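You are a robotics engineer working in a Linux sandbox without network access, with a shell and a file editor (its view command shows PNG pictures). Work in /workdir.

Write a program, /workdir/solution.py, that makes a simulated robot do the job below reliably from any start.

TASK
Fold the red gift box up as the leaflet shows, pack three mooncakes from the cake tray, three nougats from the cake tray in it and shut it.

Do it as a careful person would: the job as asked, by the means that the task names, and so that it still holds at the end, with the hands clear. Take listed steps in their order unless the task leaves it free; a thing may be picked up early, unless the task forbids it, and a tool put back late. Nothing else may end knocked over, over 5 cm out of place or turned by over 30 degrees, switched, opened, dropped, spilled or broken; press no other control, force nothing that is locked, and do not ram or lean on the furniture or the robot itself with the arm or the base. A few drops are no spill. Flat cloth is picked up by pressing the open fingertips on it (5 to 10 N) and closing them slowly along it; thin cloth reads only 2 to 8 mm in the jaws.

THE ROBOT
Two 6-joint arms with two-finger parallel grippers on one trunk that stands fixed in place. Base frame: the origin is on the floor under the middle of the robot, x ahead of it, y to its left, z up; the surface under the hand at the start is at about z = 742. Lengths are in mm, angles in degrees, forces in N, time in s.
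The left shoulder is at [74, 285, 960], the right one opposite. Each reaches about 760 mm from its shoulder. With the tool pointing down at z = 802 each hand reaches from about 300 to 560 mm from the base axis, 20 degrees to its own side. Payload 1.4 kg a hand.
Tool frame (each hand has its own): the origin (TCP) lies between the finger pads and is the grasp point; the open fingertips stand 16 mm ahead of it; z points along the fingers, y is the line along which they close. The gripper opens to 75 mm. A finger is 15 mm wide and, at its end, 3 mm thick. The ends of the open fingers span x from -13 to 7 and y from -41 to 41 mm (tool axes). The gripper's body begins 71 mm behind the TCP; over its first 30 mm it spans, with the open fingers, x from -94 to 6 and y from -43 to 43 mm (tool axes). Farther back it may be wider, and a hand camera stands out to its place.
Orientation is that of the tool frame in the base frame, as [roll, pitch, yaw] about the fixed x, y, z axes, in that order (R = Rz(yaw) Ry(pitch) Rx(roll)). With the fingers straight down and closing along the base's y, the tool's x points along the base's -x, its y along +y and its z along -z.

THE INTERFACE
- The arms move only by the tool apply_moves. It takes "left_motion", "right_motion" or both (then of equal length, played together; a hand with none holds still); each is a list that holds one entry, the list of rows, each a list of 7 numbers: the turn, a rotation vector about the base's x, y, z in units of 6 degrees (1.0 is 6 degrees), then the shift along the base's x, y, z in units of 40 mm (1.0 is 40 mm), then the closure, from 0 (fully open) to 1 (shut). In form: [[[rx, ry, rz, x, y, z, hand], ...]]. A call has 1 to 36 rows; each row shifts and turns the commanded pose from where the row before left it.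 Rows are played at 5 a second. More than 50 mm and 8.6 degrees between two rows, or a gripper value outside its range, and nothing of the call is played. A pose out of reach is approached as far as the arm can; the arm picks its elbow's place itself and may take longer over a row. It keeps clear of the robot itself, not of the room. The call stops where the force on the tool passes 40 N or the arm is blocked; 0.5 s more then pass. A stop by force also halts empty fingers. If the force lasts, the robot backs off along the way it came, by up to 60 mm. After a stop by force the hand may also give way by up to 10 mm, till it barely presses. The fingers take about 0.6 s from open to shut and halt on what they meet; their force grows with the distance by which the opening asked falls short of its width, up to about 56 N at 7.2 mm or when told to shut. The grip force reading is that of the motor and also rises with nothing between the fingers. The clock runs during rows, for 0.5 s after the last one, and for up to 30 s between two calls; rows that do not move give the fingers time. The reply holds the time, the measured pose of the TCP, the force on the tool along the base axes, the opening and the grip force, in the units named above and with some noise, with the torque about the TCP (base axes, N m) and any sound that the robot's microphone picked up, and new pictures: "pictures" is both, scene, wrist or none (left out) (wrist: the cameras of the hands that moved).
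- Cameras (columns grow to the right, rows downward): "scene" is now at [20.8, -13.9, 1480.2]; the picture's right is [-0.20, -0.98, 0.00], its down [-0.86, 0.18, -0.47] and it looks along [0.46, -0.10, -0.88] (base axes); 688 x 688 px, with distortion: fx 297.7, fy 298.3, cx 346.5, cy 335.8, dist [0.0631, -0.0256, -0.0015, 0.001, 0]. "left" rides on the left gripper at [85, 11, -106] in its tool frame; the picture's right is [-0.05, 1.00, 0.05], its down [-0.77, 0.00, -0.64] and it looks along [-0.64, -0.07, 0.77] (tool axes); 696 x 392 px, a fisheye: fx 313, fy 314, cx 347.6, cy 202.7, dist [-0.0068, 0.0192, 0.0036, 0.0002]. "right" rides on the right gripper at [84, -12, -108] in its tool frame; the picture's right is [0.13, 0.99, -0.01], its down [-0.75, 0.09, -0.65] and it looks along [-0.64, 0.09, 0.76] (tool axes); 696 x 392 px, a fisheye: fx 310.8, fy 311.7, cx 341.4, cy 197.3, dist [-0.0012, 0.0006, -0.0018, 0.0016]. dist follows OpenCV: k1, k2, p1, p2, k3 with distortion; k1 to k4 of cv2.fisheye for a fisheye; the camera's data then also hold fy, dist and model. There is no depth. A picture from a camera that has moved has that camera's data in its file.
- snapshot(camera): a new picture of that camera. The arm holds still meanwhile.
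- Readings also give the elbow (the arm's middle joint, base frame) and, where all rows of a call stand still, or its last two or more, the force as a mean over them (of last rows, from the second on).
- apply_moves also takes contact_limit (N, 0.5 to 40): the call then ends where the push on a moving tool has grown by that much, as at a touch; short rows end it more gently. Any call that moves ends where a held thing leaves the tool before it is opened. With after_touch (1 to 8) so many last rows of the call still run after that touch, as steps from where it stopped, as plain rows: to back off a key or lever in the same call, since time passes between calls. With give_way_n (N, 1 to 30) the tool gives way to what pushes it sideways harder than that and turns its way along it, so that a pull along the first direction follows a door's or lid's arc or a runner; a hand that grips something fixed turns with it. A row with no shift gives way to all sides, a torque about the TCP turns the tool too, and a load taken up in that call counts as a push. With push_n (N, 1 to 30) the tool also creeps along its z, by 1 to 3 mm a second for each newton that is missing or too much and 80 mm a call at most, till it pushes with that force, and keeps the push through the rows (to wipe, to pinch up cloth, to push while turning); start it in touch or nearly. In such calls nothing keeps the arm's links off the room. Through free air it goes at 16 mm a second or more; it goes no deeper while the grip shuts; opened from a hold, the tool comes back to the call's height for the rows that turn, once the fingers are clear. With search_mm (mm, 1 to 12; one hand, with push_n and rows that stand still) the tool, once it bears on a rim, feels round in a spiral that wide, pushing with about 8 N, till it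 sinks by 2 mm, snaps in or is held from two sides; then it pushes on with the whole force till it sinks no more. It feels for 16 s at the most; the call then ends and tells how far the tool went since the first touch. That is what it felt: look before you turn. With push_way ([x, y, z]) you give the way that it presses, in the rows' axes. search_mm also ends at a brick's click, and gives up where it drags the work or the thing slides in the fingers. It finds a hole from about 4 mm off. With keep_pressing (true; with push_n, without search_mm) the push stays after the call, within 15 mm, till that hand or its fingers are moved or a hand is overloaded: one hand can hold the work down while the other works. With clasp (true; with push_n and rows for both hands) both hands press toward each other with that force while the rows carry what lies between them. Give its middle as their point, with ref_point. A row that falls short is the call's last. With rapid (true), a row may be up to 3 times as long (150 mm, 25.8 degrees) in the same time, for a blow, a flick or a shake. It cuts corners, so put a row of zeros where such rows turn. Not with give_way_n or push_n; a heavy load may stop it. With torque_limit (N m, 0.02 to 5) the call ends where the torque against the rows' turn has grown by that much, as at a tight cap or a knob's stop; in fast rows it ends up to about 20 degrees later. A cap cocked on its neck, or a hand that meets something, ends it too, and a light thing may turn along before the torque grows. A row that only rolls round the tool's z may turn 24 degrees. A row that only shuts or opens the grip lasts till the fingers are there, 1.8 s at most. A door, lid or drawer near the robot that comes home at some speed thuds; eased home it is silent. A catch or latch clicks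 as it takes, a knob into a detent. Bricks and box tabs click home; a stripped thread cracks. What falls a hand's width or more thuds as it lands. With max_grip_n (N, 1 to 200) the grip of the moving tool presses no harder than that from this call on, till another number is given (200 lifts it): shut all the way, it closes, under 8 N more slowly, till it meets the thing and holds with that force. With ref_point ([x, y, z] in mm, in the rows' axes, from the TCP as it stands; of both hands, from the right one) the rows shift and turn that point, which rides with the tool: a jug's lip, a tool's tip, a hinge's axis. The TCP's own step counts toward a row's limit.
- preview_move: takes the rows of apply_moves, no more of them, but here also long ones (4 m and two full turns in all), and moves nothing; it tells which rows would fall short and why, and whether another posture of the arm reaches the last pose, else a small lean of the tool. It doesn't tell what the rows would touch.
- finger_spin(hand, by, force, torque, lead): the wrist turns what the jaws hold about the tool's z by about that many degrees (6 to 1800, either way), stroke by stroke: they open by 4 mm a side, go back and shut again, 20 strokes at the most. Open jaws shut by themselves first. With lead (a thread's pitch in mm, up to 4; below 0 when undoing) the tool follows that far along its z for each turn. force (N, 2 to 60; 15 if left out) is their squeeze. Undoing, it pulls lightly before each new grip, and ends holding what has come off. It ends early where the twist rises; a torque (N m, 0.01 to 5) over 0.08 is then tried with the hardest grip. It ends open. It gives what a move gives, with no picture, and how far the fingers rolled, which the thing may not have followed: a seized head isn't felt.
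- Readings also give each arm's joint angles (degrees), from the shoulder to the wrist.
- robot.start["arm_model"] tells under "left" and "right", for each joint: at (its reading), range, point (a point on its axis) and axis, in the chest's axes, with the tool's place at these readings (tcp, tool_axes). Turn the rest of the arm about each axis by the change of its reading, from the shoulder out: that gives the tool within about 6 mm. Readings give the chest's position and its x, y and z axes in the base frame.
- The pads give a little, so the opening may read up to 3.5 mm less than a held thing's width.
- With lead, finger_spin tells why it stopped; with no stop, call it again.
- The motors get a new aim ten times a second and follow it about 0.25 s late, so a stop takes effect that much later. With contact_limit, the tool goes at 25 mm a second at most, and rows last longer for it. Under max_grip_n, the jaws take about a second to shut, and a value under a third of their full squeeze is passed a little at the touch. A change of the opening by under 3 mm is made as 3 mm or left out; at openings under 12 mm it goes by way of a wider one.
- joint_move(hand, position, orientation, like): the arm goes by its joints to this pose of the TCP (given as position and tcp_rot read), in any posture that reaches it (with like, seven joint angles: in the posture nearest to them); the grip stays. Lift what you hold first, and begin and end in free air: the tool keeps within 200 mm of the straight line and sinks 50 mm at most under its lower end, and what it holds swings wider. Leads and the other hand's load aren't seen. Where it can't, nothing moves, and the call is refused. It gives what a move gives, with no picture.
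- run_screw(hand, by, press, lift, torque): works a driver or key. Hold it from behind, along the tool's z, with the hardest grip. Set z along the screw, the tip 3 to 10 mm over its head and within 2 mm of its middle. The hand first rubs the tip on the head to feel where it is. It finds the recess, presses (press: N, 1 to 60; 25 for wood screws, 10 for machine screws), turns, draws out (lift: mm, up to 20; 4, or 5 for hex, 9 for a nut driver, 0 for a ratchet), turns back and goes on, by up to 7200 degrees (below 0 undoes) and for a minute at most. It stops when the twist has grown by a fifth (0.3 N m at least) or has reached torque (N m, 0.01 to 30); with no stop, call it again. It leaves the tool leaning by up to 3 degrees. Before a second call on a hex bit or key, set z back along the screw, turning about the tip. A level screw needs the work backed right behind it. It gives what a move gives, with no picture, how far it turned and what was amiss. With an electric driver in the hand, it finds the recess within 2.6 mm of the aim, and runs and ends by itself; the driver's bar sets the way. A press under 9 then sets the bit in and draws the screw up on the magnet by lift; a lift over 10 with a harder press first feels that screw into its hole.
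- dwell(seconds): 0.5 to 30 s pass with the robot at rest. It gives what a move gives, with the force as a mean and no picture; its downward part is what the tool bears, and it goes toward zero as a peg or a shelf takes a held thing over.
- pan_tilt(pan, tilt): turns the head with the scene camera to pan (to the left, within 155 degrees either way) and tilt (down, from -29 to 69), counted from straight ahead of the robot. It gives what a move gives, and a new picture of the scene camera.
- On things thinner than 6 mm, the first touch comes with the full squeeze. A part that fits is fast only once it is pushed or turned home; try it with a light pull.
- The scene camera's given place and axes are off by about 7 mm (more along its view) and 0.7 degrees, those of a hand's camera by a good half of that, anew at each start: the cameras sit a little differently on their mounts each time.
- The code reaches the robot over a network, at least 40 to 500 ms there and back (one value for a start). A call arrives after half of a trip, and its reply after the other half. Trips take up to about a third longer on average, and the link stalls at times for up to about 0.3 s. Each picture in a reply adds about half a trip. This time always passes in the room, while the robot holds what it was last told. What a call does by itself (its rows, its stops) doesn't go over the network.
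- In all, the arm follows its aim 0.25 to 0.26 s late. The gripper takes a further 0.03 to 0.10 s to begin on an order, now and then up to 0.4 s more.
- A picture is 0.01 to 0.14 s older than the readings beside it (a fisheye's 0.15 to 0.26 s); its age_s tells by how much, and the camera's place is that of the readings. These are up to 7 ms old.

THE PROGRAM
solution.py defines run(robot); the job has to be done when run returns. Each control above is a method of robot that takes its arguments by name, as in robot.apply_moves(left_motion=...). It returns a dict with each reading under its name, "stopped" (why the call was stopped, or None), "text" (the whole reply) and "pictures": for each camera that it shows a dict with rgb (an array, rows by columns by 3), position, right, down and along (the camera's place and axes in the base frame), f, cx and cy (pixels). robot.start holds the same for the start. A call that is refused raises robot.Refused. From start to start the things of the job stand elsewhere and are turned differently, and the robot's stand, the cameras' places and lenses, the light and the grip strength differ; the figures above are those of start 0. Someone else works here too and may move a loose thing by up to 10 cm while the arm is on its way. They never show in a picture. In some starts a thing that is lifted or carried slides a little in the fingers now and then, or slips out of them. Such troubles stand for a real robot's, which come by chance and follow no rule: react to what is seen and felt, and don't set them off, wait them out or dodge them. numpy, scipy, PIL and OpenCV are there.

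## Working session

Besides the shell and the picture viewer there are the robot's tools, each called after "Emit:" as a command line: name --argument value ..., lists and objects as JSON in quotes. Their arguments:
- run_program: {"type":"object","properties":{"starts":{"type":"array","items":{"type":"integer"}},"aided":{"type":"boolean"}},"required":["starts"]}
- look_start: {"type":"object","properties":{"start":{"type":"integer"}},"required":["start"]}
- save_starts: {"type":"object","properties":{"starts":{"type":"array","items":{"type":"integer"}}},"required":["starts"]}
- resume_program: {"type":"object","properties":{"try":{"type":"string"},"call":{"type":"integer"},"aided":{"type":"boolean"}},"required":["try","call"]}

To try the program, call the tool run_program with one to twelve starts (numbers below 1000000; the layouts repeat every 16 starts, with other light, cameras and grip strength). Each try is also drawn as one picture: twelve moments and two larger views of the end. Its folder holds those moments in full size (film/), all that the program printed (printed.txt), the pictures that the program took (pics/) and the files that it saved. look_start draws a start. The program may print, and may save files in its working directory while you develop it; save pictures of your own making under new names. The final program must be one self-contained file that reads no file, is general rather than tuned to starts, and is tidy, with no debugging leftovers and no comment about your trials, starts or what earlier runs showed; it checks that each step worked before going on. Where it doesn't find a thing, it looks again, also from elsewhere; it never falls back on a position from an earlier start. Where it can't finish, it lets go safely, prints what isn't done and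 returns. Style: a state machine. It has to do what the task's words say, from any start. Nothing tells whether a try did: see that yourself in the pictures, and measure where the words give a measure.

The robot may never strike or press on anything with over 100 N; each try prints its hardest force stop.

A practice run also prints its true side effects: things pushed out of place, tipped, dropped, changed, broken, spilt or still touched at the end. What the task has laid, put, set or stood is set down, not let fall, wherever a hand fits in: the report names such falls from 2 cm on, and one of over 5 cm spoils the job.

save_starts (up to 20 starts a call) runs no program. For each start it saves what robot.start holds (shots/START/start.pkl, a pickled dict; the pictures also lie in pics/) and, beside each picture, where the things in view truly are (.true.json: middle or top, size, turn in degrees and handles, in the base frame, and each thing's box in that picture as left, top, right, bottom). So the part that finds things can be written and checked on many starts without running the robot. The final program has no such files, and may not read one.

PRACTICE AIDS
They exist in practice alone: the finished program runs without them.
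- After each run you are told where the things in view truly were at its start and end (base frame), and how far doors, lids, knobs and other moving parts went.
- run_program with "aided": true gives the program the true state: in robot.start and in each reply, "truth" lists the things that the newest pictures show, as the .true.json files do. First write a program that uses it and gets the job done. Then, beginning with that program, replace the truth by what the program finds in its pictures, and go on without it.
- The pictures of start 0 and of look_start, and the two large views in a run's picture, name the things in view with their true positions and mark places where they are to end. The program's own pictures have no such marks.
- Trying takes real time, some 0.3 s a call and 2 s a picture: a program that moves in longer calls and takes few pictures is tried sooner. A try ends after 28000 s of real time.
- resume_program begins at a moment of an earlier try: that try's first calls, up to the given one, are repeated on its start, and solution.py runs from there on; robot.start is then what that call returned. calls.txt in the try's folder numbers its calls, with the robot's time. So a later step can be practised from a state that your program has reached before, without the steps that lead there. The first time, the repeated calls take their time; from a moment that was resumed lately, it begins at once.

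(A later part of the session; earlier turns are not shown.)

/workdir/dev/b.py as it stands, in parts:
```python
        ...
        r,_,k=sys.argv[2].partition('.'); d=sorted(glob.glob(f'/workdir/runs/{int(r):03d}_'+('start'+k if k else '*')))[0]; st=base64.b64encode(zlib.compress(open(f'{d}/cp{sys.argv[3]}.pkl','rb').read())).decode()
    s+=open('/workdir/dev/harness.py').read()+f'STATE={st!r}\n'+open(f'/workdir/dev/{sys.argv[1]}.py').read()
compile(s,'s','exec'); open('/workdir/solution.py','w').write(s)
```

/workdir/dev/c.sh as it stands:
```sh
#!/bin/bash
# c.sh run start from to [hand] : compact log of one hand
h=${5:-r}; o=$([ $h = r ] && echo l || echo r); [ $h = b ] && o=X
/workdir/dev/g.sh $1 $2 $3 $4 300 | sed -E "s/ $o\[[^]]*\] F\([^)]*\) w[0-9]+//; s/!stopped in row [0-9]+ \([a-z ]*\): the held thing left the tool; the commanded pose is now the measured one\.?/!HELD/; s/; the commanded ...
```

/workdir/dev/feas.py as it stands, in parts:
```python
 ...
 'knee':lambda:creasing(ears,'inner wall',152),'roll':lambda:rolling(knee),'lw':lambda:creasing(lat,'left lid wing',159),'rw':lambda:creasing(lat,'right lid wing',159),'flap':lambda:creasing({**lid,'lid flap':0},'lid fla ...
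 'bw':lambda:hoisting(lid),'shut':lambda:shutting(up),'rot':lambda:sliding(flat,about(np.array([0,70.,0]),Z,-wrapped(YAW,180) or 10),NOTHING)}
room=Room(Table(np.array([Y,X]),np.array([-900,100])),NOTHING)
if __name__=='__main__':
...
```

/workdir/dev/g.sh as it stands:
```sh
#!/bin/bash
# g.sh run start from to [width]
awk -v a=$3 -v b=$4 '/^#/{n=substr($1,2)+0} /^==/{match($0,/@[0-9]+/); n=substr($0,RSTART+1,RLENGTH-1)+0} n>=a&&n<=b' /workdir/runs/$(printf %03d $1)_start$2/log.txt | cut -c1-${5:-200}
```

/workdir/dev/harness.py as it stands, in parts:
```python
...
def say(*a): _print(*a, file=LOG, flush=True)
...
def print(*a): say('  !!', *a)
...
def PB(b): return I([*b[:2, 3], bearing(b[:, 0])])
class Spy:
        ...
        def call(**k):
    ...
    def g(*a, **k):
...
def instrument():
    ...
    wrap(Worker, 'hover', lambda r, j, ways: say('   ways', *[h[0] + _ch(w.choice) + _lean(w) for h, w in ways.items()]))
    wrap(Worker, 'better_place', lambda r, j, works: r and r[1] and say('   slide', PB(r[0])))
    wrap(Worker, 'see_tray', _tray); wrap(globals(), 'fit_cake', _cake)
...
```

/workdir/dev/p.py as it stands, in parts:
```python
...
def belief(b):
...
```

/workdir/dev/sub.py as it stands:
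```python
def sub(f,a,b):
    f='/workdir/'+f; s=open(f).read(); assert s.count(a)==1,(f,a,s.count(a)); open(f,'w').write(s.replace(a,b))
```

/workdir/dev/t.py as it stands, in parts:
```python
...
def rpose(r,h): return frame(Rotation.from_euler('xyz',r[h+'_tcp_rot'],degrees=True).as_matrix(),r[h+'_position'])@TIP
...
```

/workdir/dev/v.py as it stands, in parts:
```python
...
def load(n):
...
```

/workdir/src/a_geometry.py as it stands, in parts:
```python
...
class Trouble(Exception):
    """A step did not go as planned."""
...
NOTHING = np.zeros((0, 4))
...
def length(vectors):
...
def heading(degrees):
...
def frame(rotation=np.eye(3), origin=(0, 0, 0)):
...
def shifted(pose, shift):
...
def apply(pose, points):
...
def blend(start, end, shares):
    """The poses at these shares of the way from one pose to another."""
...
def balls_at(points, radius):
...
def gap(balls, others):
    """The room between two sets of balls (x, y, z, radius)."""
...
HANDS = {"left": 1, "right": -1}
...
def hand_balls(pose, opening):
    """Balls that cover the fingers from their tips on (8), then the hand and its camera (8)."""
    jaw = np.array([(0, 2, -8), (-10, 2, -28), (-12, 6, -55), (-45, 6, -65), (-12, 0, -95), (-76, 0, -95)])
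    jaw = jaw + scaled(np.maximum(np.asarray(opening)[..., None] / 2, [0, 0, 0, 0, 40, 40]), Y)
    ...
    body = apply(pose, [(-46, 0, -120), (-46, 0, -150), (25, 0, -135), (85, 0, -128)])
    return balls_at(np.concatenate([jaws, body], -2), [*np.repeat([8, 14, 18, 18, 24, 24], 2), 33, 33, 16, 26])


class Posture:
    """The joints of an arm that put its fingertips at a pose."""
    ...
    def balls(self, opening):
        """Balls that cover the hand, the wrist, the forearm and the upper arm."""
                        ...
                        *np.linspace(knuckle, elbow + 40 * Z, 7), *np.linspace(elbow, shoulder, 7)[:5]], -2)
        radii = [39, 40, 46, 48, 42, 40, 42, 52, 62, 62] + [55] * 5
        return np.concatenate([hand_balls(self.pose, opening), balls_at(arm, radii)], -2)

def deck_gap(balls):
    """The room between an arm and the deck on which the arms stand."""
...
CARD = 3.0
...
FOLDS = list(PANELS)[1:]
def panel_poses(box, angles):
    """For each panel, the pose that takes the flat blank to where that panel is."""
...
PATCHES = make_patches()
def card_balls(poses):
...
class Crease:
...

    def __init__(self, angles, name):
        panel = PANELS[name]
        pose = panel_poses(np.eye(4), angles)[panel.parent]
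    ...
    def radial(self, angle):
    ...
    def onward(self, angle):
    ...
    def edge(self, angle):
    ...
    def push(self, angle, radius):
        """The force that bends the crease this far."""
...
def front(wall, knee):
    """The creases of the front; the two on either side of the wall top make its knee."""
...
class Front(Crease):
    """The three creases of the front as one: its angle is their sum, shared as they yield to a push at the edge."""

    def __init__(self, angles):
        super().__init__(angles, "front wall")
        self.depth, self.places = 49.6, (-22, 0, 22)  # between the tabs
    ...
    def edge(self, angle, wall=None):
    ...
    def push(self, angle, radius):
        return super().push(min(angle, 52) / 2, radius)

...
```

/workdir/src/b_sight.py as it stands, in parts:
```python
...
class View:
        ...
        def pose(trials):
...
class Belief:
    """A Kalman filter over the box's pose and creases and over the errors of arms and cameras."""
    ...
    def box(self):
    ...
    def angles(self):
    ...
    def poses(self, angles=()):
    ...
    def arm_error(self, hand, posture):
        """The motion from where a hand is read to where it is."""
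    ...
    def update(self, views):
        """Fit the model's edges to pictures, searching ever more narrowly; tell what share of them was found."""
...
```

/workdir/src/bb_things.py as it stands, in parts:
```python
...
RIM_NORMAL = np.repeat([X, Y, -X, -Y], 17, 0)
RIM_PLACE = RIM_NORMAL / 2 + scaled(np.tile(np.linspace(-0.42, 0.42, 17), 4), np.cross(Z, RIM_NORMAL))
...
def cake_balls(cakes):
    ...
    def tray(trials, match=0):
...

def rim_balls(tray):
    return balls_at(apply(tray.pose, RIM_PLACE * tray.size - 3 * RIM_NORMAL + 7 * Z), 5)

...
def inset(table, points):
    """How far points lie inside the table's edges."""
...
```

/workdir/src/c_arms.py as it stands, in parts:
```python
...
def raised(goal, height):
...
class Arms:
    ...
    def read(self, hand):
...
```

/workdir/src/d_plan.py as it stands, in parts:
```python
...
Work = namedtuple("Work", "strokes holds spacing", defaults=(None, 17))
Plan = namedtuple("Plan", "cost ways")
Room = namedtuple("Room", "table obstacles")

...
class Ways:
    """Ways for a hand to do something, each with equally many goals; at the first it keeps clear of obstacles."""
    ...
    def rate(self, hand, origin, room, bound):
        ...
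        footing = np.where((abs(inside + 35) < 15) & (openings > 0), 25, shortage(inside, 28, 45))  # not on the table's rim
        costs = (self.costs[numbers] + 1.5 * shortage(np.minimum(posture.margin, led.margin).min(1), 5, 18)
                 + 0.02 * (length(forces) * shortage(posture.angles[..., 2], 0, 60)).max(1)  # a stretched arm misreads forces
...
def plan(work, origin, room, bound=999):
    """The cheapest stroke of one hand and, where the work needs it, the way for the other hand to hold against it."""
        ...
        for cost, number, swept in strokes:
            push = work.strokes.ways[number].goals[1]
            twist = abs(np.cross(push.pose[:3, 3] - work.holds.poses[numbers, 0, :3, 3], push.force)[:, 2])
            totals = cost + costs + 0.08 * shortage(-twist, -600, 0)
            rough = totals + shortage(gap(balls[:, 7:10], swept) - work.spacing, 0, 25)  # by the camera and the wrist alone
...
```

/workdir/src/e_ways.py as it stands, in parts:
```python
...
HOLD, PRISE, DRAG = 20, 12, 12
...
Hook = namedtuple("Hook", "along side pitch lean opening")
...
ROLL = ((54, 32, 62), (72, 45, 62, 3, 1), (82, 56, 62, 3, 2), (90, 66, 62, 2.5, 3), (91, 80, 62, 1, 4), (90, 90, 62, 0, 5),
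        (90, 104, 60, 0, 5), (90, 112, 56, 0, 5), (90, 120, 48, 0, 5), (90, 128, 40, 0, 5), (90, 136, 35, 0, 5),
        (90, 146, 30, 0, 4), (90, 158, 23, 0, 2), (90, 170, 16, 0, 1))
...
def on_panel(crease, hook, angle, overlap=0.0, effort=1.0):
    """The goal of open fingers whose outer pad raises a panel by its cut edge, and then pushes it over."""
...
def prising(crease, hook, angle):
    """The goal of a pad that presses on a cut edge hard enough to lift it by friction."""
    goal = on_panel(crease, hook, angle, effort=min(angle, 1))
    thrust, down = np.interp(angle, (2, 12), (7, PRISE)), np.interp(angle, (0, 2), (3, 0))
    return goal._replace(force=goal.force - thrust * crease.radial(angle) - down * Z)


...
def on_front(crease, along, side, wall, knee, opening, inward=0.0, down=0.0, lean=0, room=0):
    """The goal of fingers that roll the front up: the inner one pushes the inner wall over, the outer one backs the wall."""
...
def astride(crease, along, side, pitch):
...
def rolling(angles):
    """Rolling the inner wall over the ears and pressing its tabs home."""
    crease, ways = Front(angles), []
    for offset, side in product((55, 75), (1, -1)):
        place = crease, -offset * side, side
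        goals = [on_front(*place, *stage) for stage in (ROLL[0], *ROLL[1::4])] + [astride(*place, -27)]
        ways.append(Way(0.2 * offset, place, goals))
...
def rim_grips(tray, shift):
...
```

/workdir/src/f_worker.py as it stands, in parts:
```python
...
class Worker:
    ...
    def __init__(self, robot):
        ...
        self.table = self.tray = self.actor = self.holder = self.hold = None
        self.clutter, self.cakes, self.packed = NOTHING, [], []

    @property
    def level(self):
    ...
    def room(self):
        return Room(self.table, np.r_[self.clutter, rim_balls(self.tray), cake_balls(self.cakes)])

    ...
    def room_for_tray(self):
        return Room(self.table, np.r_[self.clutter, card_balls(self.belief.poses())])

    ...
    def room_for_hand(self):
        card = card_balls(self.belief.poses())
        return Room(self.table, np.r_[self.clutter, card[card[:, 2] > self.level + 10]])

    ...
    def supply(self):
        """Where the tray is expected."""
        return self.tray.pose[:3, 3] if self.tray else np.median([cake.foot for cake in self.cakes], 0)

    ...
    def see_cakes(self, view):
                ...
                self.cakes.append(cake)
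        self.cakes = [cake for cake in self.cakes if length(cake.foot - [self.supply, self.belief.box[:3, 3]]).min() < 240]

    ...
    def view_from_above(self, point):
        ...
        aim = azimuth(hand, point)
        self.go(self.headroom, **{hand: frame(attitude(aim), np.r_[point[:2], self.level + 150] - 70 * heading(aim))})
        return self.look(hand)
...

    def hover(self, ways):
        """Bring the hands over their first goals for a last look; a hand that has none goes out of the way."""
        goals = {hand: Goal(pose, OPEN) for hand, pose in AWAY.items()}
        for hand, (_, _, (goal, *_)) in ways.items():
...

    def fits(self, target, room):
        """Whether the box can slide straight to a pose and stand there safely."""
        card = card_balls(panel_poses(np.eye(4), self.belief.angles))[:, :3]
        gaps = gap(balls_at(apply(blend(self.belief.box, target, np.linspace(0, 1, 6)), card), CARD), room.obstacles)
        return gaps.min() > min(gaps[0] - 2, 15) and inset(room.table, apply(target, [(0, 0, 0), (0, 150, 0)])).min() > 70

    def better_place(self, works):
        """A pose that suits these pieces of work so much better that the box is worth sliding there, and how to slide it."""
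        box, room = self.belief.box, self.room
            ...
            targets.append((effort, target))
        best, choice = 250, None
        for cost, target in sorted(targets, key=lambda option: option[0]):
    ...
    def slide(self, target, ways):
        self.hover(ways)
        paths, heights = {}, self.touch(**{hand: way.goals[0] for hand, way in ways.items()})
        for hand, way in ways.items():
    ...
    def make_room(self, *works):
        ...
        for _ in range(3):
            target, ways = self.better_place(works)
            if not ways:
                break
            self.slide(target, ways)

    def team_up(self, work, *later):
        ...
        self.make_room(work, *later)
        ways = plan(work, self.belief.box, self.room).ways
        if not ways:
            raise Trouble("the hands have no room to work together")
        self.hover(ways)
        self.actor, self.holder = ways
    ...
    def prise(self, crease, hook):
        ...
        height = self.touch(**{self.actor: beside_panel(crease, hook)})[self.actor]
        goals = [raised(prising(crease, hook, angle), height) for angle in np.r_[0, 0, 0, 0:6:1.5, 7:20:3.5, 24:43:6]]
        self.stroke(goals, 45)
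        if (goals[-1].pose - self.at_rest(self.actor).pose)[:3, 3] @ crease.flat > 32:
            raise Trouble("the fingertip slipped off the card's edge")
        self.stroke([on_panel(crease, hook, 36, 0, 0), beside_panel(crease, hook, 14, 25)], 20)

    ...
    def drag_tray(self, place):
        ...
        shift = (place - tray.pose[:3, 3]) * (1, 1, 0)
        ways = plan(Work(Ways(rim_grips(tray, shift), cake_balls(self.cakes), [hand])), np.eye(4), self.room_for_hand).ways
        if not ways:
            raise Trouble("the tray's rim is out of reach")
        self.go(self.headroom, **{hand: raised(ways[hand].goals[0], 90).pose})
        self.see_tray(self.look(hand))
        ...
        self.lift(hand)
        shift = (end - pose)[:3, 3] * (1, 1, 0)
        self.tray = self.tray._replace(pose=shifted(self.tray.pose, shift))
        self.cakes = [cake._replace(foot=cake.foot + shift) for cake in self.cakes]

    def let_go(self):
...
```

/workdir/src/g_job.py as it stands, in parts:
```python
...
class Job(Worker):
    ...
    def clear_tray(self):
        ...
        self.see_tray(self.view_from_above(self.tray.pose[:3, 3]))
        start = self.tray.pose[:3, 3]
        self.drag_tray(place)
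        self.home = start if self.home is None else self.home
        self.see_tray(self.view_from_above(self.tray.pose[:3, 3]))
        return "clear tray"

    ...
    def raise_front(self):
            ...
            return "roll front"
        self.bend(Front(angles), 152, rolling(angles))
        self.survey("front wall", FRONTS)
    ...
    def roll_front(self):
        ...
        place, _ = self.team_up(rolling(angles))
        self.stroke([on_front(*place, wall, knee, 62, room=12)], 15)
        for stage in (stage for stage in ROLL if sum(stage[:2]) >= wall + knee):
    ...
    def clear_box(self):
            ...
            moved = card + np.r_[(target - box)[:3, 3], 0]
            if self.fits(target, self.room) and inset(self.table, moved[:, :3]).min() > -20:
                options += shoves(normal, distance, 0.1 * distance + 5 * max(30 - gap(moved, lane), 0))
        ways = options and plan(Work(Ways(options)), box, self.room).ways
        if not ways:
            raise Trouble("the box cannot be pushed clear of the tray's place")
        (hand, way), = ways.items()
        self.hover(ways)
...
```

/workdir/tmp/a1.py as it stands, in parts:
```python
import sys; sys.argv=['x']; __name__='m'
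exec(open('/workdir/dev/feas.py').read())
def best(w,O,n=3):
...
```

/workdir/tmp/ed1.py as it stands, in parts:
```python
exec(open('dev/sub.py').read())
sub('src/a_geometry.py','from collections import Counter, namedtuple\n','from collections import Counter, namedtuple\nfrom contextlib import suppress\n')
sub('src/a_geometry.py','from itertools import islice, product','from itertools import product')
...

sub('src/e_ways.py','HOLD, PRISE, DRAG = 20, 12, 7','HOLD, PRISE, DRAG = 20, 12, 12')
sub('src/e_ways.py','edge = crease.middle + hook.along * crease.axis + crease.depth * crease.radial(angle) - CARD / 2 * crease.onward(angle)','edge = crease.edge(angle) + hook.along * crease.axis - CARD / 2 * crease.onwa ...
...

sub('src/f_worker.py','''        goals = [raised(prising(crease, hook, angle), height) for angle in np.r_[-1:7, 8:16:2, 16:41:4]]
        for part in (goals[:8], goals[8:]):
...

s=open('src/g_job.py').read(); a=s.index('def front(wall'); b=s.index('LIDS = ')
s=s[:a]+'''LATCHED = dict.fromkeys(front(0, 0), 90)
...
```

View /workdir/tmp/a.png

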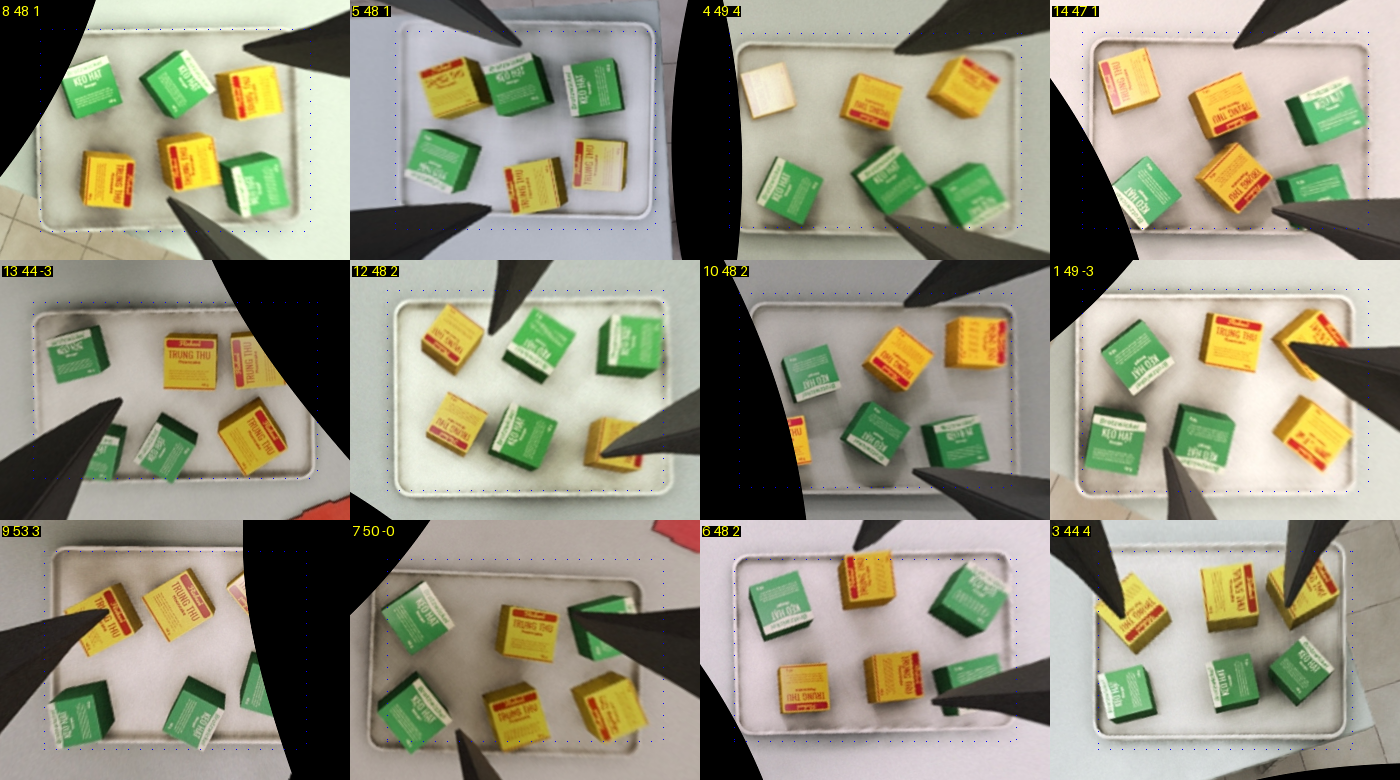

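```bash
cd /workdir && dev/c.sh 93 4 284 319 r | grep -v " l\[" | cut -c1-130; echo; dev/c.sh 93 8 314 355 r | grep -v " l\[" | cut -c1-130; echo; dev/c.sh 93 5 162 163 b | cut -c1-260
```

```text
#284 r[0 -166 2] F(4 1 5) w74
#285 r[1 -145 35] F(0 -14 2) w73 iw=15 wt=16 fw=2
#286 r[-1 -171 26] F(-0 0 2) w72 iw=1 wt=2 fw=0
#287 r[0 -170 4] F(-2 -1 1) w72
#288 r[-2 -37 87] F(1 -3 3) w26 iw=16 wt=30 fw=94 rfe=109 lfe=118
#289 iw=15 rfe=112 lfe=115
#290 r[-0 -123 97] F(-1 0 -1) w42 iw=4 wt=15 fw=53 rfe=82 lfe=88
#291 B(395,1,8)
#292 r[-110 -246 155] F(2 -0 1) w75 ls=78
   sv 0.96 (398,-3,8)e(3,-4,2,-0) fw=58(53) wt=6(15)
== raise front @295 t=657 cpu=90
#296 r[-75 -161 99] F(-1 0 1) w63
   ways r(75,-1)0 l(0,62)26
#299 rs=78
#300 B(395,1,8)
#303 r[-75 -184 84] F(2 2 0) w63 wt=14
#304 r[-74 -160 85] F(-3 -1 0) w63 fw=43
#305 r[-71 -110 89] F(-2 -2 -0) w63 fw=50
#306 r[-70 -89 83] F(-2 -1 -0) w63 wt=15 fw=60
#307 r[-70 -76 73] F(1 -1 2) w63 fw=67
#308 r[-71 -77 62] F(-5 -4 1) w63 fw=66
#309 r[-71 -79 57] F(-2 -2 1) w63 fw=65
#310 r[-72 -78 48] F(-0 -0 1) w60 wt=16 fw=66
#311 r[-72 -78 43] F(-1 -1 1) w56 fw=67
#312 r[-73 -77 37] F(-2 -3 1) w48 fw=71
#313 r[-73 -77 33] F(-3 -4 2) w40 wt=15 fw=76
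#314 r[-73 -78 31] F(3 0 8) w35 wt=16 fw=77 iw=5
#315 r[-74 -84 29] F(2 -4 13) w31 wt=20 fw=72 iw=7
#316 r[-74 -91 27] F(7 -4 17) w23 lfe=84 wt=23 fw=68 iw=9
#317 r[-77 -90 31] F(2 -0 5) w17 !HELD B(394,-1,7) lfe=85 wt=15 fw=76 iw=4 ls=75
#318 r[-86 -93 44] F(-15 -2 35) w10 B(397,-2,9) lfe=87 wt=14 iw=3 fw=83 ls=68
#319 r[-91 -96 55] F(-2 -1 16) w7 !stopped in row 2 (right hand): the force on the tool passed its limit at 55 N (the readings are
  !! roll front: stopped in row 2 (right hand): the force on the tool passed its limit at 55 N (the readings are from after the st
== roll front @319 t=695 cpu=92

#314 r[1 -166 -1] F(1 -0 5) w72
#315 r[1 -166 -1] F(1 0 7) w72
#316 r[1 -143 35] F(-3 -16 5) w73 iw=15 wt=17 fw=3
#317 r[-0 -171 26] F(2 1 -0) w72 iw=0 wt=2 fw=0
#318 r[0 -170 5] F(-1 -0 2) w72
#319 r[0 -28 87] F(-5 -4 1) w25 rfe=79
#321 r[0 -124 97] F(-1 0 -2) w42
#323 r[-108 -237 157] F(2 1 0) w75
   sv 0.98 (331,64,16)e(-7,4,3,1)
== raise front @326 t=818 cpu=176
#327 r[0 -165 71] F(-1 -0 2) w72
   ways r(0,-1,0,6,72)6 l(0,62)14
#334 r[0 -165 5] F(1 0 0) w72
#335 r[1 -166 1] F(-5 -3 1) w72
#336 r[2 -166 0] F(5 3 -0) w72
#337 r[1 -166 -0] F(-1 -1 2) w72
#338 r[1 -167 -0] F(-2 -1 4) w72
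#339 r[1 -166 -0] F(-2 -1 7) w72
#340 r[2 -139 35] F(3 -12 3) w73 B(337,61,15) iw=15 wt=26
#341 r[-1 -172 25] F(1 2 -0) w72 iw=2 wt=9
#342 r[-0 -170 4] F(-0 0 2) w72
#343 r[-0 -34 87] F(-1 -6 4) w25 iw=14 wt=31 fw=93 rfe=106 lfe=106
#344 fw=94
#345 r[-0 -124 96] F(0 -0 -2) w42 iw=3 wt=16 fw=53 rfe=80 lfe=82
#347 r[-108 -238 157] F(2 1 1) w75 ls=78 rs=77
   sv 0.96 (328,65,16)e(-9,4,3,1) fw=58(53) wt=6(16)
== raise front @350 t=875 cpu=180
#351 r[-54 -162 100] F(0 -1 1) w62
   ways r(55,-1)0 l(-38,62)26
#354 B(355,63,17) ls=77 fw=52
#355 !stopped in row 1 (left hand): the force on the tool passed its limit at 42 N (the readings are from after the stop) B(356,63
  !! roll front: stopped in row 1 (left hand): the force on the tool passed its limit at 42 N (the readings are from after the sto
== roll front @355 t=886 cpu=181

== raise sides @162 t=430 cpu=79
#163 l[108 73 83] F(-9 4 -0) w74 r[-75 61 71] F(-0 -1 2) w0 !left hand out of reach, approached as far as the arm can: row 19 (row 19: the arm would meet the other arm; short by 17 mm and 0 degrees)
   ways l(-66,1,12,6,72)13 r(-76,62)0
  !! raise sides: a hand fell short of its goal
== raise sides @163 t=439 cpu=81
```

```bash
cd /workdir && dev/g.sh 93 8 351 355 260; dev/g.sh 93 8 363 367 150; grep -h -o "^#[0-9]* .*would meet[^)]*)" runs/093_*/log.txt | sed -E 's/F\([^)]*\)//g; s/!.*\(row//' | cut -c1-150 | uniq -f3; cat > dev/ag.py <<'E'
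# ag.py run start call... : arm-arm and deck gaps at logged readings
import sys; A=sys.argv[1:]
exec(open('/workdir/dev/t.py').read())
L=pickle.load(open('/workdir/runs/%03d_start%s/out2.pkl'%(int(A[0]),A[1]),'rb'))
for e in L:
    if str(e['n']) in A[2:]:
        r=e['r']; P=[Posture(h,rpose(r,h)) for h in HANDS]; a,b=(p.balls(r[h+'_gripper_width']) for p,h in zip(P,HANDS)); D=cdist(a[:,:3],b[:,:3])-a[:,3:]-b[:,3]
        print(e['n'],'gap %.0f'%D.min(),np.unravel_index(D.argmin(),D.shape),'deck',[round(deck_gap(x)) for x in (a,b)],[p.angles.round() for p in P],[p.pose[:3,3].round() for p in P])
E
python dev/ag.py 93 5 163 171; python dev/ag.py 93 8 354 355; python dev/p.py 93.8 352-353 -s 0.7
```

```text
#351 l[-39.0 61.7 71.4] F(-0 0 2) w0 r[-54.5 -162.0 100.3] F(0 -1 1) w62
   gl 0.98
   ways r(55,-1)0 l(-38,62)26
#354 l[-40.7 62.7 15.8] F(-7 4 36) w0 rgb=(355,63,743,17,0) ls=77 fw=52
#355 l[-42.5 61.9 20.3] F(-4 1 13) w0 !stopped in row 1 (left hand): the force on the tool passed its limit at 42 N (the readings are from after the stop); the commanded pose is now the measured one rgb=(356,63,743,17,0) lfe=81 rbe=81 fw=51
  !! roll front: stopped in row 1 (left hand): the force on the tool passed its limit at 42 N (the readings are from after the stop); the commanded pose is now the measured one
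== roll front @355 t=886 cpu=181
#363 l[-36.5 64.0 68.4] F(-0 0 1) w0 r[-75.1 -162.1 100.9] F(-1 0 1) w62
   gl 0.94
   ways r(75,-1)0 l(-38,62)26
#366 l[-40.2 64.7 14.0] F(-5 5 36) w0 rgb=(363,64,743,17,0) rbe=81
#367 l[-39.0 61.3 20.4] F(-3 1 19) w0 !stopped in row 1 (left hand): the force on the tool passed its limit at 42 N (the readings are from after the s
  !! roll front: stopped in row 1 (left hand): the force on the tool passed its limit at 42 N (the readings are from after the stop); the commanded po
== roll front @367 t=907 cpu=184
#163 l[108.7 73.7 83.2]  w74 r[-75.9 61.8 71.3]  w0  19: the arm would meet the other arm; short by 17.0 mm and 0.0 degrees)
#165 l[108.6 73.5 89.9]  w74 r[-76.1 61.3 72.9]  w22  1: the arm would meet the other arm; short by 5.0 mm and 0.0 degrees)
#171 l[110.5 75.4 83.5]  w74 r[-77.1 61.9 71.1]  w0  19: the arm would meet the other arm; short by 17.0 mm and 0.0 degrees)
#173 l[110.7 75.1 90.3]  w74 r[-77.5 61.8 72.1]  w22  1: the arm would meet the other arm; short by 6.0 mm and 0.0 degrees)
#179 l[111.0 75.7 84.2]  w74 r[-75.2 62.2 71.1]  w0  19: the arm would meet the other arm; short by 17.0 mm and 0.0 degrees)
#181 l[110.6 75.9 89.7]  w74 r[-75.7 61.8 73.2]  w22  1: the arm would meet the other arm; short by 5.0 mm and 0.0 degrees)
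#187 l[109.7 74.7 83.0]  w74 r[-76.3 61.8 70.5]  w0  19: the arm would meet the other arm; short by 16.0 mm and 0.0 degrees)
#188 l[109.8 74.6 82.9]  w74 r[-76.4 61.8 70.6]  w22  1: the arm would meet the other arm; short by 10.0 mm and 0.0 degrees)
#195 l[109.8 75.4 82.8]  w74 r[-76.1 62.0 70.8]  w0  19: the arm would meet the other arm; short by 17.0 mm and 0.0 degrees)
#196 l[110.0 75.1 82.9]  w74 r[-76.8 61.9 70.6]  w22  1: the arm would meet the other arm; short by 9.0 mm and 0.0 degrees)
#148 l[68.3 8.8 -4.3]  w0 r[-88.0 0.7 55.2]  w47  10: the arm would meet the other arm; short by 8.0 mm and 0.0 degrees)
163 gap 7 (np.int64(24), np.int64(19)) deck [61, 63] [array([ 26.,  55.,  54.,  72.,  78., -54.]), array([ 60.,  44.,  77.,  60.,  91., -44.])] [array([469., 100., 829.]), array([293.,  38., 822.])]
171 gap 6 (np.int64(24), np.int64(19)) deck [60, 63] [array([ 26.,  55.,  53.,  73.,  78., -54.]), array([ 60.,  44.,  77.,  60.,  90., -44.])] [array([471., 102., 829.]), array([292.,  38., 822.])]
354 gap 142 (np.int64(9), np.int64(6)) deck [48, 89] [array([ 21.,  33., 122.,  26.,  64.,  34.]), array([ 33.,  26., 100.,  54.,  90.,  19.])] [array([281., 102., 758.]), array([ 325., -110.,  846.])]
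355 gap 140 (np.int64(9), np.int64(6)) deck [48, 89] [array([ 21.,  33., 122.,  27.,  63.,  34.]), array([ 33.,  26., 100.,  54.,  90.,  19.])] [array([280., 101., 762.]), array([ 325., -110.,  846.])]
```

View /workdir/tmp/a.png

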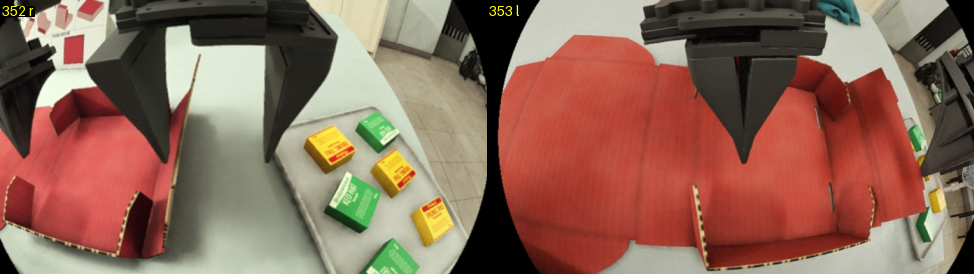

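```bash
cd /workdir && cat > tmp/a3.py <<'E'
exec(open('/workdir/dev/t.py').read())
L=pickle.load(open('/workdir/runs/093_start8/out2.pkl','rb'))
for n in (354,366):
    e=[e for e in L if e['n']==n][0]; B=Belief(); B.__dict__.update(pickle.loads([x for x in L if x['n']<n and 'fits' in x][-1]['fits'][-1][1]))
    P=rpose(e['r'],'left'); P=B.arm_error('left',Posture('left',P))@P; print((np.linalg.inv(B.box)@P)[:3].round(2).tolist())
    for (name,pose),pt in zip(B.poses().items(),PATCHES):
        q=apply(np.linalg.inv(P)@pose,pt); q=q[(abs(q[:,1])<50)&(q[:,2]<-20)&(q[:,0]>-125)]
        if len(q): print(name,q[np.argsort(q[:,2])[:5]].round().tolist())
E
python tmp/a3.py; python dev/ag.py 93 8 148; python - <<'E'
import cv2,glob
f=sorted(glob.glob('/workdir/runs/093_start8/film/*')); print([x.split('/')[-1] for x in f])
E
```

```text
[[-0.95, -0.05, -0.32, -40.68], [0.05, 0.95, -0.31, 62.75], [0.32, -0.31, -0.9, 15.79]]
floor [[-115.0, 21.0, -31.0], [-101.0, 22.0, -26.0], [-87.0, 23.0, -21.0]]
back wall [[-104.0, 46.0, -35.0], [-117.0, 21.0, -31.0], [-103.0, 22.0, -27.0], [-90.0, 32.0, -25.0], [-89.0, 23.0, -22.0]]
left back ear [[34.0, 18.0, -37.0], [51.0, 15.0, -33.0], [21.0, 22.0, -31.0], [37.0, 19.0, -27.0], [64.0, 14.0, -25.0]]
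right back ear [[-113.0, 4.0, -84.0], [-98.0, 7.0, -83.0], [-83.0, 12.0, -76.0], [-120.0, 6.0, -76.0], [-91.0, 12.0, -70.0]]
[[-0.95, -0.05, -0.32, -40.16], [0.05, 0.96, -0.29, 64.69], [0.32, -0.29, -0.9, 14.05]]
floor [[-114.0, 19.0, -31.0], [-100.0, 20.0, -26.0], [-86.0, 21.0, -22.0]]
back wall [[-104.0, 44.0, -35.0], [-116.0, 19.0, -32.0], [-102.0, 20.0, -27.0], [-89.0, 29.0, -26.0], [-88.0, 20.0, -22.0]]
left back ear [[35.0, 15.0, -38.0], [52.0, 13.0, -33.0], [21.0, 20.0, -31.0], [38.0, 17.0, -28.0], [64.0, 12.0, -25.0]]
right back ear [[-124.0, 0.0, -85.0], [-110.0, 3.0, -84.0], [-95.0, 5.0, -82.0], [-118.0, 4.0, -76.0], [-80.0, 10.0, -74.0]]
148 gap 14 (np.int64(23), np.int64(19)) deck [65, 53] [array([13., 52., 85., 37., 79., 67.]), array([ 60.,  61.,  49.,  68.,  91., -39.])] [array([479., 123., 741.]), array([322.,  96., 803.])]
['00_0s.png', '01_45s.png', '02_68s.png', '03_209s.png', '04_295s.png', '05_467s.png', '06_557s.png', '07_710s.png', '08_818s.png', '09_995s.png', '10_1134s.png', '11_1222s.png']
```

```bash
cd /workdir && cat > tmp/ed2.py <<'E'
exec(open('dev/sub.py').read())
sub('src/a_geometry.py','(-12, 6, -55), (-45, 6, -65)','(-22, 6, -56), (-66, 8, -74)')
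sub('src/a_geometry.py','[8, 14, 18, 18, 24, 24]','[8, 14, 22, 22, 24, 24]')
sub('src/a_geometry.py','42, 40, 42, 52, 62, 62]','42, 40, 44, 57, 66, 62]')
sub('src/a_geometry.py','''    def __init__(self, angles, name):
        panel''','''    AJAR = 44  # bent this far, it no longer springs back flat

    def __init__(self, angles, name):
        panel''')
sub('src/a_geometry.py','''    def __init__(self, angles):
        super()''','''    AJAR = 68

    def __init__(self, angles):
        super()''')
sub('src/e_ways.py','''    goal = on_panel(crease, hook, angle, effort=min(angle, 1))
    thrust, down = np.interp(angle, (2, 12), (7, PRISE)), np.interp(angle, (0, 2), (3, 0))
    return goal._replace(force=goal.force - thrust * crease.radial(angle) - down * Z)
''','''    thrust, down = np.interp(angle, (2, 12, 36, 64), (7, PRISE, PRISE, 3)), np.interp(angle, (0, 2), (3, 0))
    force = crease.push(angle, crease.depth) - thrust * crease.radial(angle) - down * Z
    return on_panel(crease, hook, angle)._replace(force=force)
''')
sub('src/f_worker.py','''        goals = [raised(prising(crease, hook, angle), height) for angle in np.r_[0, 0, 0, 0:6:1.5, 7:20:3.5, 24:43:6]]
''','''        goals = [raised(prising(crease, hook, angle), height) for angle in np.r_[0, 0, 0, 0:6:1.5, 7:22:3.5, 26:crease.AJAR + 1:6]]
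''')
sub('src/f_worker.py','on_panel(crease, hook, 36, 0, 0)','on_panel(crease, hook, crease.AJAR - 6, 0, 0)')
sub('src/e_ways.py','''    crease, ways = Front(angles), []
''','''    crease, ways = Front(angles), []
    start = angles["front wall"], angles["wall top"] + angles["inner wall"], 62
''')
sub('src/e_ways.py','goals = [on_front(*place, *stage) for stage in (ROLL[0], *ROLL[1::4])] + [astride(*place, -27)]','goals = [on_front(*place, *start, room=20), *(on_front(*place, *stage) for stage in ROLL[1::4]), astride(*place, -27)]')
sub('src/g_job.py','room=12)], 15)','room=20)], 15)')
sub('src/g_job.py','self.bend(Front(angles), 152, rolling(angles))','self.bend(Front(angles), 164, rolling({**angles, **front(*ROLL[0][:2])}))')
sub('src/d_plan.py','Room = namedtuple("Room", "table obstacles")','Room = namedtuple("Room", "table obstacles failures")')
sub('src/d_plan.py','''        costs = (self.costs[numbers] +''','''        likeness = sum(np.exp(-np.linalg.norm((posture.pose[:, 0] - pose) * (2, 2, 2, 0.02), axis=(1, 2))) for pose in room.failures)
        costs = (self.costs[numbers] + 25 * likeness +''')
sub('src/d_plan.py','''            push = work.strokes.ways[number].goals[1]
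''','''            push = work.strokes.ways[number].goals[1]
            swept = np.r_[swept, swept[:23] + (0, 0, 65, 0), swept[10:23] - (0, 0, 40, 0)]  # while one hand or both hover
''')
s=open('src/f_worker.py').read()
for a in ('cake_balls(self.cakes)])','card_balls(self.belief.poses())])','self.level + 10]])'):
    assert s.count(a)==1,a; s=s.replace(a,a[:-1]+', self.failures)')
open('src/f_worker.py','w').write(s)
sub('src/f_worker.py','np.r_[self.clutter, rim_balls(self.tray), ','np.r_[self.clutter, rim_balls(self.tray, 18), ')
sub('src/bb_things.py','''def rim_balls(tray):
    return balls_at(apply(tray.pose, RIM_PLACE * tray.size - 3 * RIM_NORMAL + 7 * Z), 5)''','''def rim_balls(tray, radius=5):
    return balls_at(apply(tray.pose, RIM_PLACE * tray.size - 3 * RIM_NORMAL + 7 * Z), radius)''')
sub('src/f_worker.py','''        self.clutter, self.cakes, self.packed = NOTHING, [], []
''','''        self.clutter, self.cakes, self.packed = NOTHING, [], []
        self.chosen, self.failures = [], []  # the poses at which the latest work began, and those at which work went wrong
''')
sub('src/f_worker.py','''    def hover(self, ways):
        """Bring the hands over their first goals for a last look; a hand that has none goes out of the way."""
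''','''    def choose(self, work, origin, room):
        ways = plan(work, origin, room).ways
        if not ways:
            raise Trouble("the hands have no room for this")
        self.chosen = [origin @ way.goals[0].pose for way in ways.values()]
        return ways

    def hover(self, ways):
        """Bring the hands over their first goals for a last look; a hand that has none goes out of the way."""
''')
sub('src/f_worker.py','''        ways = plan(work, self.belief.box, self.room).ways
        if not ways:
            raise Trouble("the hands have no room to work together")
''','''        ways = self.choose(work, self.belief.box, self.room)
''')
s=open('src/f_worker.py').read(); a=s.index('        best, choice = 250, None'); b=s.index('        self.hover(ways)\n        paths')
s=s[:a]+'''        best, choice = 300, box
        for cost, target in sorted(targets, key=lambda option: option[0]):
            for work, most in zip(works, (999, 80)):  # what comes later can be done elsewhere
                cost += plan(work, target, room, min(best - cost, most)).cost if cost < best - 1 else 0
            if cost < best - 3:
                unturned = frame(box[:3, :3], target[:3, 3])  # it may only be possible to turn it once it is there
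                for pose in [target] + [unturned] * int(length(target[:3, 3] - box[:3, 3]) > 40):
                    if pose is box or self.fits(pose) and plan(self.sliding(pose), box, room).ways:
                        best, choice = cost, pose
                        break
        return None if choice is box else choice

    def sliding(self, target):
        return sliding(self.belief.angles, np.linalg.inv(self.belief.box) @ target, cake_balls(self.packed))

    def slide(self, target):
        ways = self.choose(self.sliding(target), self.belief.box, self.room)
'''+s[b:]
open('src/f_worker.py','w').write(s)
sub('src/f_worker.py','is worth sliding there, and how to slide it.','is worth sliding there, if there is one.')
sub('src/f_worker.py','''            target, ways = self.better_place(works)
            if not ways:
                break
            self.slide(target, ways)''','''            target = self.better_place(works)
            if target is None:
                break
            self.slide(target)''')
sub('src/f_worker.py','def fits(self, target, room):','def fits(self, target):')
sub('src/f_worker.py','CARD), room.obstacles)\n        return gaps.min() > min(gaps[0] - 2, 15) and inset(room.table,','CARD), self.room.obstacles)\n        return gaps.min() > min(gaps[0] - 2, 8) and inset(self.table,')
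sub('src/g_job.py','self.fits(target, self.room)','self.fits(target)')
sub('src/f_worker.py','''        ways = plan(Work(Ways(rim_grips(tray, shift), cake_balls(self.cakes), [hand])), np.eye(4), self.room_for_hand).ways
        if not ways:
            raise Trouble("the tray's rim is out of reach")
''','''        ways = self.choose(Work(Ways(rim_grips(tray, shift), cake_balls(self.cakes), [hand])), np.eye(4), self.room_for_hand)
''')
sub('src/f_worker.py','''        shift = (end - pose)[:3, 3] * (1, 1, 0)
        self.tray = self.tray._replace(pose=shifted(self.tray.pose, shift))
        self.cakes = [cake._replace(foot=cake.foot + shift) for cake in self.cakes]
''','''        shift, before = (end - pose)[:3, 3] * (1, 1, 0), (self.tray, self.cakes)
        self.tray = self.tray._replace(pose=shifted(self.tray.pose, shift))
        self.cakes = [cake._replace(foot=cake.foot + shift) for cake in self.cakes]
        try:
            self.see_tray(self.view_from_above(self.supply))
        except Trouble:  # it has not come along
            self.tray, self.cakes = before
            raise
''')
sub('src/f_worker.py','- 70 * heading(aim)','- 100 * heading(aim)')
sub('src/g_job.py','''        start = self.tray.pose[:3, 3]
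        self.drag_tray(place)
        self.home = start if self.home is None else self.home
        self.see_tray(self.view_from_above(self.tray.pose[:3, 3]))
''','''        self.home = self.supply if self.home is None else self.home
        self.drag_tray(place)
''')
s=open('src/g_job.py').read().replace('self.tray.pose[:3, 3]','self.supply'); open('src/g_job.py','w').write(s)
sub('src/g_job.py','''        ways = options and plan(Work(Ways(options)), box, self.room).ways
        if not ways:
            raise Trouble("the box cannot be pushed clear of the tray's place")
''','''        if not options:
            raise Trouble("the box cannot be pushed clear of the tray's place")
        ways = self.choose(Work(Ways(options)), box, self.room)
''')
sub('dev/harness.py',"r and r[1] and say('   slide', PB(r[0]))","r is None or say('   slide', PB(r))")
sub('dev/feas.py','NOTHING)\nif','NOTHING,[])\nif')
E
python tmp/ed2.py; python dev/feas.py 15,-15,180 near far lfe lbe rfe rbe roll lw rw bw shut; cat > tmp/a4.py <<'E'
exec(open('/workdir/dev/t.py').read())
c=Front(dict.fromkeys(FOLDS,0.))
for a in (120,140,152,164): g=on_panel(c,Hook(0,-1,0,6,72),a,9); print(a,c.edge(a),g.pose[:3,3],g.force)
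E
python tmp/a4.py
```

```text
 15 near    far     lfe     lbe     rfe     rbe     roll    lw      rw      bw      shut    15s
480 54565.. ...5... 3333335 333333. 5...... ..446.. ....... 34..... 3324... ....... .3233..
440 434556. ...5335 3333333 3333336 45..... .44445. 5...... 134.... 22239.. ....46. 322223.
400 222245. 6.32223 4444444 4444445 444.... 443334. 345.... ....... 23459.. ...434. 222233.
360 224445. 4322322 555558. 6666667 3444... 4333335 334.... ....... 9978... ..5333. .......
320 ....... 5433344 ....... ....... 33344.. 3333334 5445... ....... ....... ..4322. .......
-15 near    far     lfe     lbe     rfe     rbe     roll    lw      rw      bw      shut    14s
480 56545.. .5..... 333333. 333333. 644.... ....56. 45..... 8...... ....... 53225.. ..2....
440 554347. 35..... 3333334 3333338 4444... ...5458 3335... 57..... ....... 43223.. .223...
400 4222258 223.667 444445. 4444445 33344.. ..44446 3333... 459.... ....... 422124. .222...
360 4442258 3223447 66666.. 5555558 333344. .444344 33333.. 3469... ..89... 322124. 22224..
320 ....... 3334568 ....... ....... 333334. 4433333 .....4. 2259... 5558... 332124. 22223..
180 near    far     lfe     lbe     rfe     rbe     roll    lw      rw      bw      shut    17s
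480 ....... 76667.. ...557. 55..... 333333. 333333. ....... ....... ....656 .65.... 2222...
440 ....... 65556.. ..4445. 444.... 3333335 3333333 ...444. ..54... ...7555 434.... 2222...
400 2343234 545457. .444446 4444... 4444446 444444. .543333 .7323.3 ..94455 2344... 22222..
360 3343334 ....... 4433334 33344.. 6666668 666666. .433333 .543364 ..75434 22334.. 22222..
320 3343345 ....... 4333334 33334.. ....... ....... ....... .864444 ....... 2225... 22222..
120 [  0.  -78.7  99.8] [  0.  -72.2  95.4] [0.  1.1 2.3]
140 [  0.  -45.6  91.1] [  0.  -41.6  90.4] [0.  1.1 2.3]
152 [  0.  -37.2  82.1] [  0.  -34.   83.1] [0.  1.1 2.3]
164 [  0.  -32.8  72.1] [  0.  -30.   74.9] [0.  1.1 2.3]
```

```bash
cd /workdir && python - <<'E'
exec(open('dev/sub.py').read())
sub('src/a_geometry.py','return super().push(min(angle, 52) / 2, radius)','return self.onward(angle) * min(30 + 2 * angle, 110) / radius')
sub('src/g_job.py','Front(angles), 164','Front(angles), 162')
E
python dev/b.py full && (W=600 timeout 570 python dev/fake.py 17 12 21 4 > tmp/o1 2>&1 & W=600 timeout 570 python dev/fake.py 24 13 26 30; wait; cat tmp/o1)
```

```text
24 cpu 197 |fb|ft|ct slide (380,90,5)|rs|rs|te|te|te|te slide (340,90,5)|rf|rf slide (420,0,15)|cl|cl|cl slide (380,-30,15) slide (400,30,15) slide (380,-30,15) !! raise back: the hands have no room for this|rb|r slide (400,30,15) slide (380,-30,15) slide (400,30,15) !! raise back: the hands have no room for this|rb|r slide (380,-30,15) slide (400,30,15) slide (380,-30,15) !! raise back: the hands have no room for this|rb|r slide (400,30,15) slide (380,-30,15) slide (400,30,15) !! raise back: the hands have no room for this|rb|r slide (380,-30,15) slide (400,30,15) slide (380,-30,15) !! raise back: the h
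13 cpu 163 |fb|ft|ct slide (380,30,-4)|rs slide (320,30,-4) ARMS ['go', 'travel'] (5)|rs slide (400,150,-4)|te|te|te slide (340,30,-4)|te|rf|rf slide (320,-90,-4) slide (320,-60,-15)|cl ARMS ['go', 'travel'] (4)|cl|cl ARMS ['go', 'travel'] (4)|rb slide (400,-30,-15)|fc......|sl|cb|cb|rt|rt END done|e
26 cpu 90 |fb|ft|ct slide (380,0,-10)|rs|rs|te|te|te|te|rf|rf slide (360,-90,-10)|cl|cl|cl|rb slide (400,-30,-10)|fc......|sl|cb|cb|rt|rt END done|e
30 cpu 106 |fb|ft|ct|rs slide (420,150,165)|rs|te|te|te|te|rf|rf|cl|cl|cl slide (400,90,-165)|rb slide (400,30,-165)|fc.....|tc|fc|tc|fc|tc|fc|tc|fc|tc|fc|tc|fc|tc|fc|tc|fc|tc END stuck !! Not done: take cake, place cake, shut lid, clear box, return tray|e
17 cpu 73 |fb|ft|ct|rs|rs|te|te|te slide (400,-30,19)|te|rf|rf slide (440,-120,19)|cl|cl|cl slide (400,-30,-15)|rb|fc......|sl|cb|cb|rt|rt END done|e
12 cpu 100 |fb|ft|ct|rs slide (340,30,-32)|rs|te|te slide (440,30,-15)|te|te|rf|rf slide (380,-90,-15)|cl slide (320,-30,-15)|cl|cl ARMS ['go', 'travel'] (4)|rb slide (400,-30,-15)|fc......|sl|cb|cb|rt|rt END done|e
21 cpu 75 |fb|ft|ct slide (440,30,18)|rs slide (340,30,18)|rs slide (420,0,18)|te|te|te|te slide (360,0,18)|rf|rf slide (480,-30,18)|cl|cl|cl slide (400,-30,-15)|rb|fc......|sl|cb|cb|rt|rt END done|e
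4 cpu 70 |fb|ft|ct slide (480,30,27)|rs slide (420,30,27)|rs|te|te|te slide (380,0,0)|te slide (360,30,0)|rf|rf slide (380,-90,0)|cl|cl|cl|rb|fc......|sl|cb|cb|rt|rt END done|e
```

```bash
cd /workdir && cat > tmp/ed3.py <<'E'
exec(open('dev/sub.py').read())
s=open('src/f_worker.py').read(); a=s.index('    def fits(self'); b=s.index('    def better_place')
s=s[:a]+'''    def fits(self, start, end):
        """Whether the box has room to slide straight from one pose to another, and stands safely there."""
        card = card_balls(panel_poses(np.eye(4), self.belief.angles))[:, :3]
        gaps = gap(balls_at(apply(blend(start, end, np.linspace(0, 1, 6)), card), CARD), self.room.obstacles)
        return gaps.min() > min(gaps[0] - 2, 8) and inset(self.table, apply(end, [(0, 0, 0), (0, 150, 0)])).min() > 70

    def sliding(self, start, end):
        return sliding(self.belief.angles, np.linalg.inv(start) @ end, cake_balls(self.packed))

    def can_slide(self, start, end):
        return np.allclose(start, end) or self.fits(start, end) and plan(self.sliding(start, end), start, self.room).ways

'''+s[b:]
a=s.index('            if cost < best - 3:'); b=s.index('    def slide(self')
s=s[:a]+'''            for halt in (target, frame(box[:3, :3], target[:3, 3])):  # it may only be possible to turn it once it is there
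                if cost < best - 3 and self.can_slide(box, halt) and self.can_slide(halt, target):
                    best, choice = cost, halt
                cost += 15
        return None if choice is box else choice

'''+s[b:]
open('src/f_worker.py','w').write(s)
sub('src/f_worker.py','self.choose(self.sliding(target),','self.choose(self.sliding(self.belief.box, target),')
sub('src/g_job.py','self.fits(target)','self.fits(box, target)')
E
python tmp/ed3.py; python dev/b.py full;  (W=600 timeout 570 python dev/fake.py 24 > tmp/o1 2>&1 & TOP="take cake" python dev/fake.py 30; wait; cat tmp/o1)
```

```text
30 cpu 103 |fb|ft|ct|rs slide (420,150,165)|rs|te|te|te|te|rf|rf|cl|cl|cl slide (400,90,-165)|rb slide (400,30,-165)|fc|e
24 cpu 118 |fb|ft|ct slide (380,90,5)|rs|rs|te|te|te|te slide (340,90,5)|rf|rf slide (420,0,15)|cl|cl|cl slide (340,0,-15)|rb|fc....|tc DECK ['step', 'place_cake'] right (295,51,802) (3)|pc|tc DECK ['place_cake', 'travel'] right (284,-13,822) (2) DECK ['step', 'place_cake'] right (281,-12,815) (-5) DECK ['step', 'place_cake'] right (284,-13,756) (-9) DECK ['step', 'place_cake'] right (284,-13,770) (-9)|pc|sl|cb|cb|cb|cb|cb|cb END stuck !! Not done: clear box, return tray|e
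```

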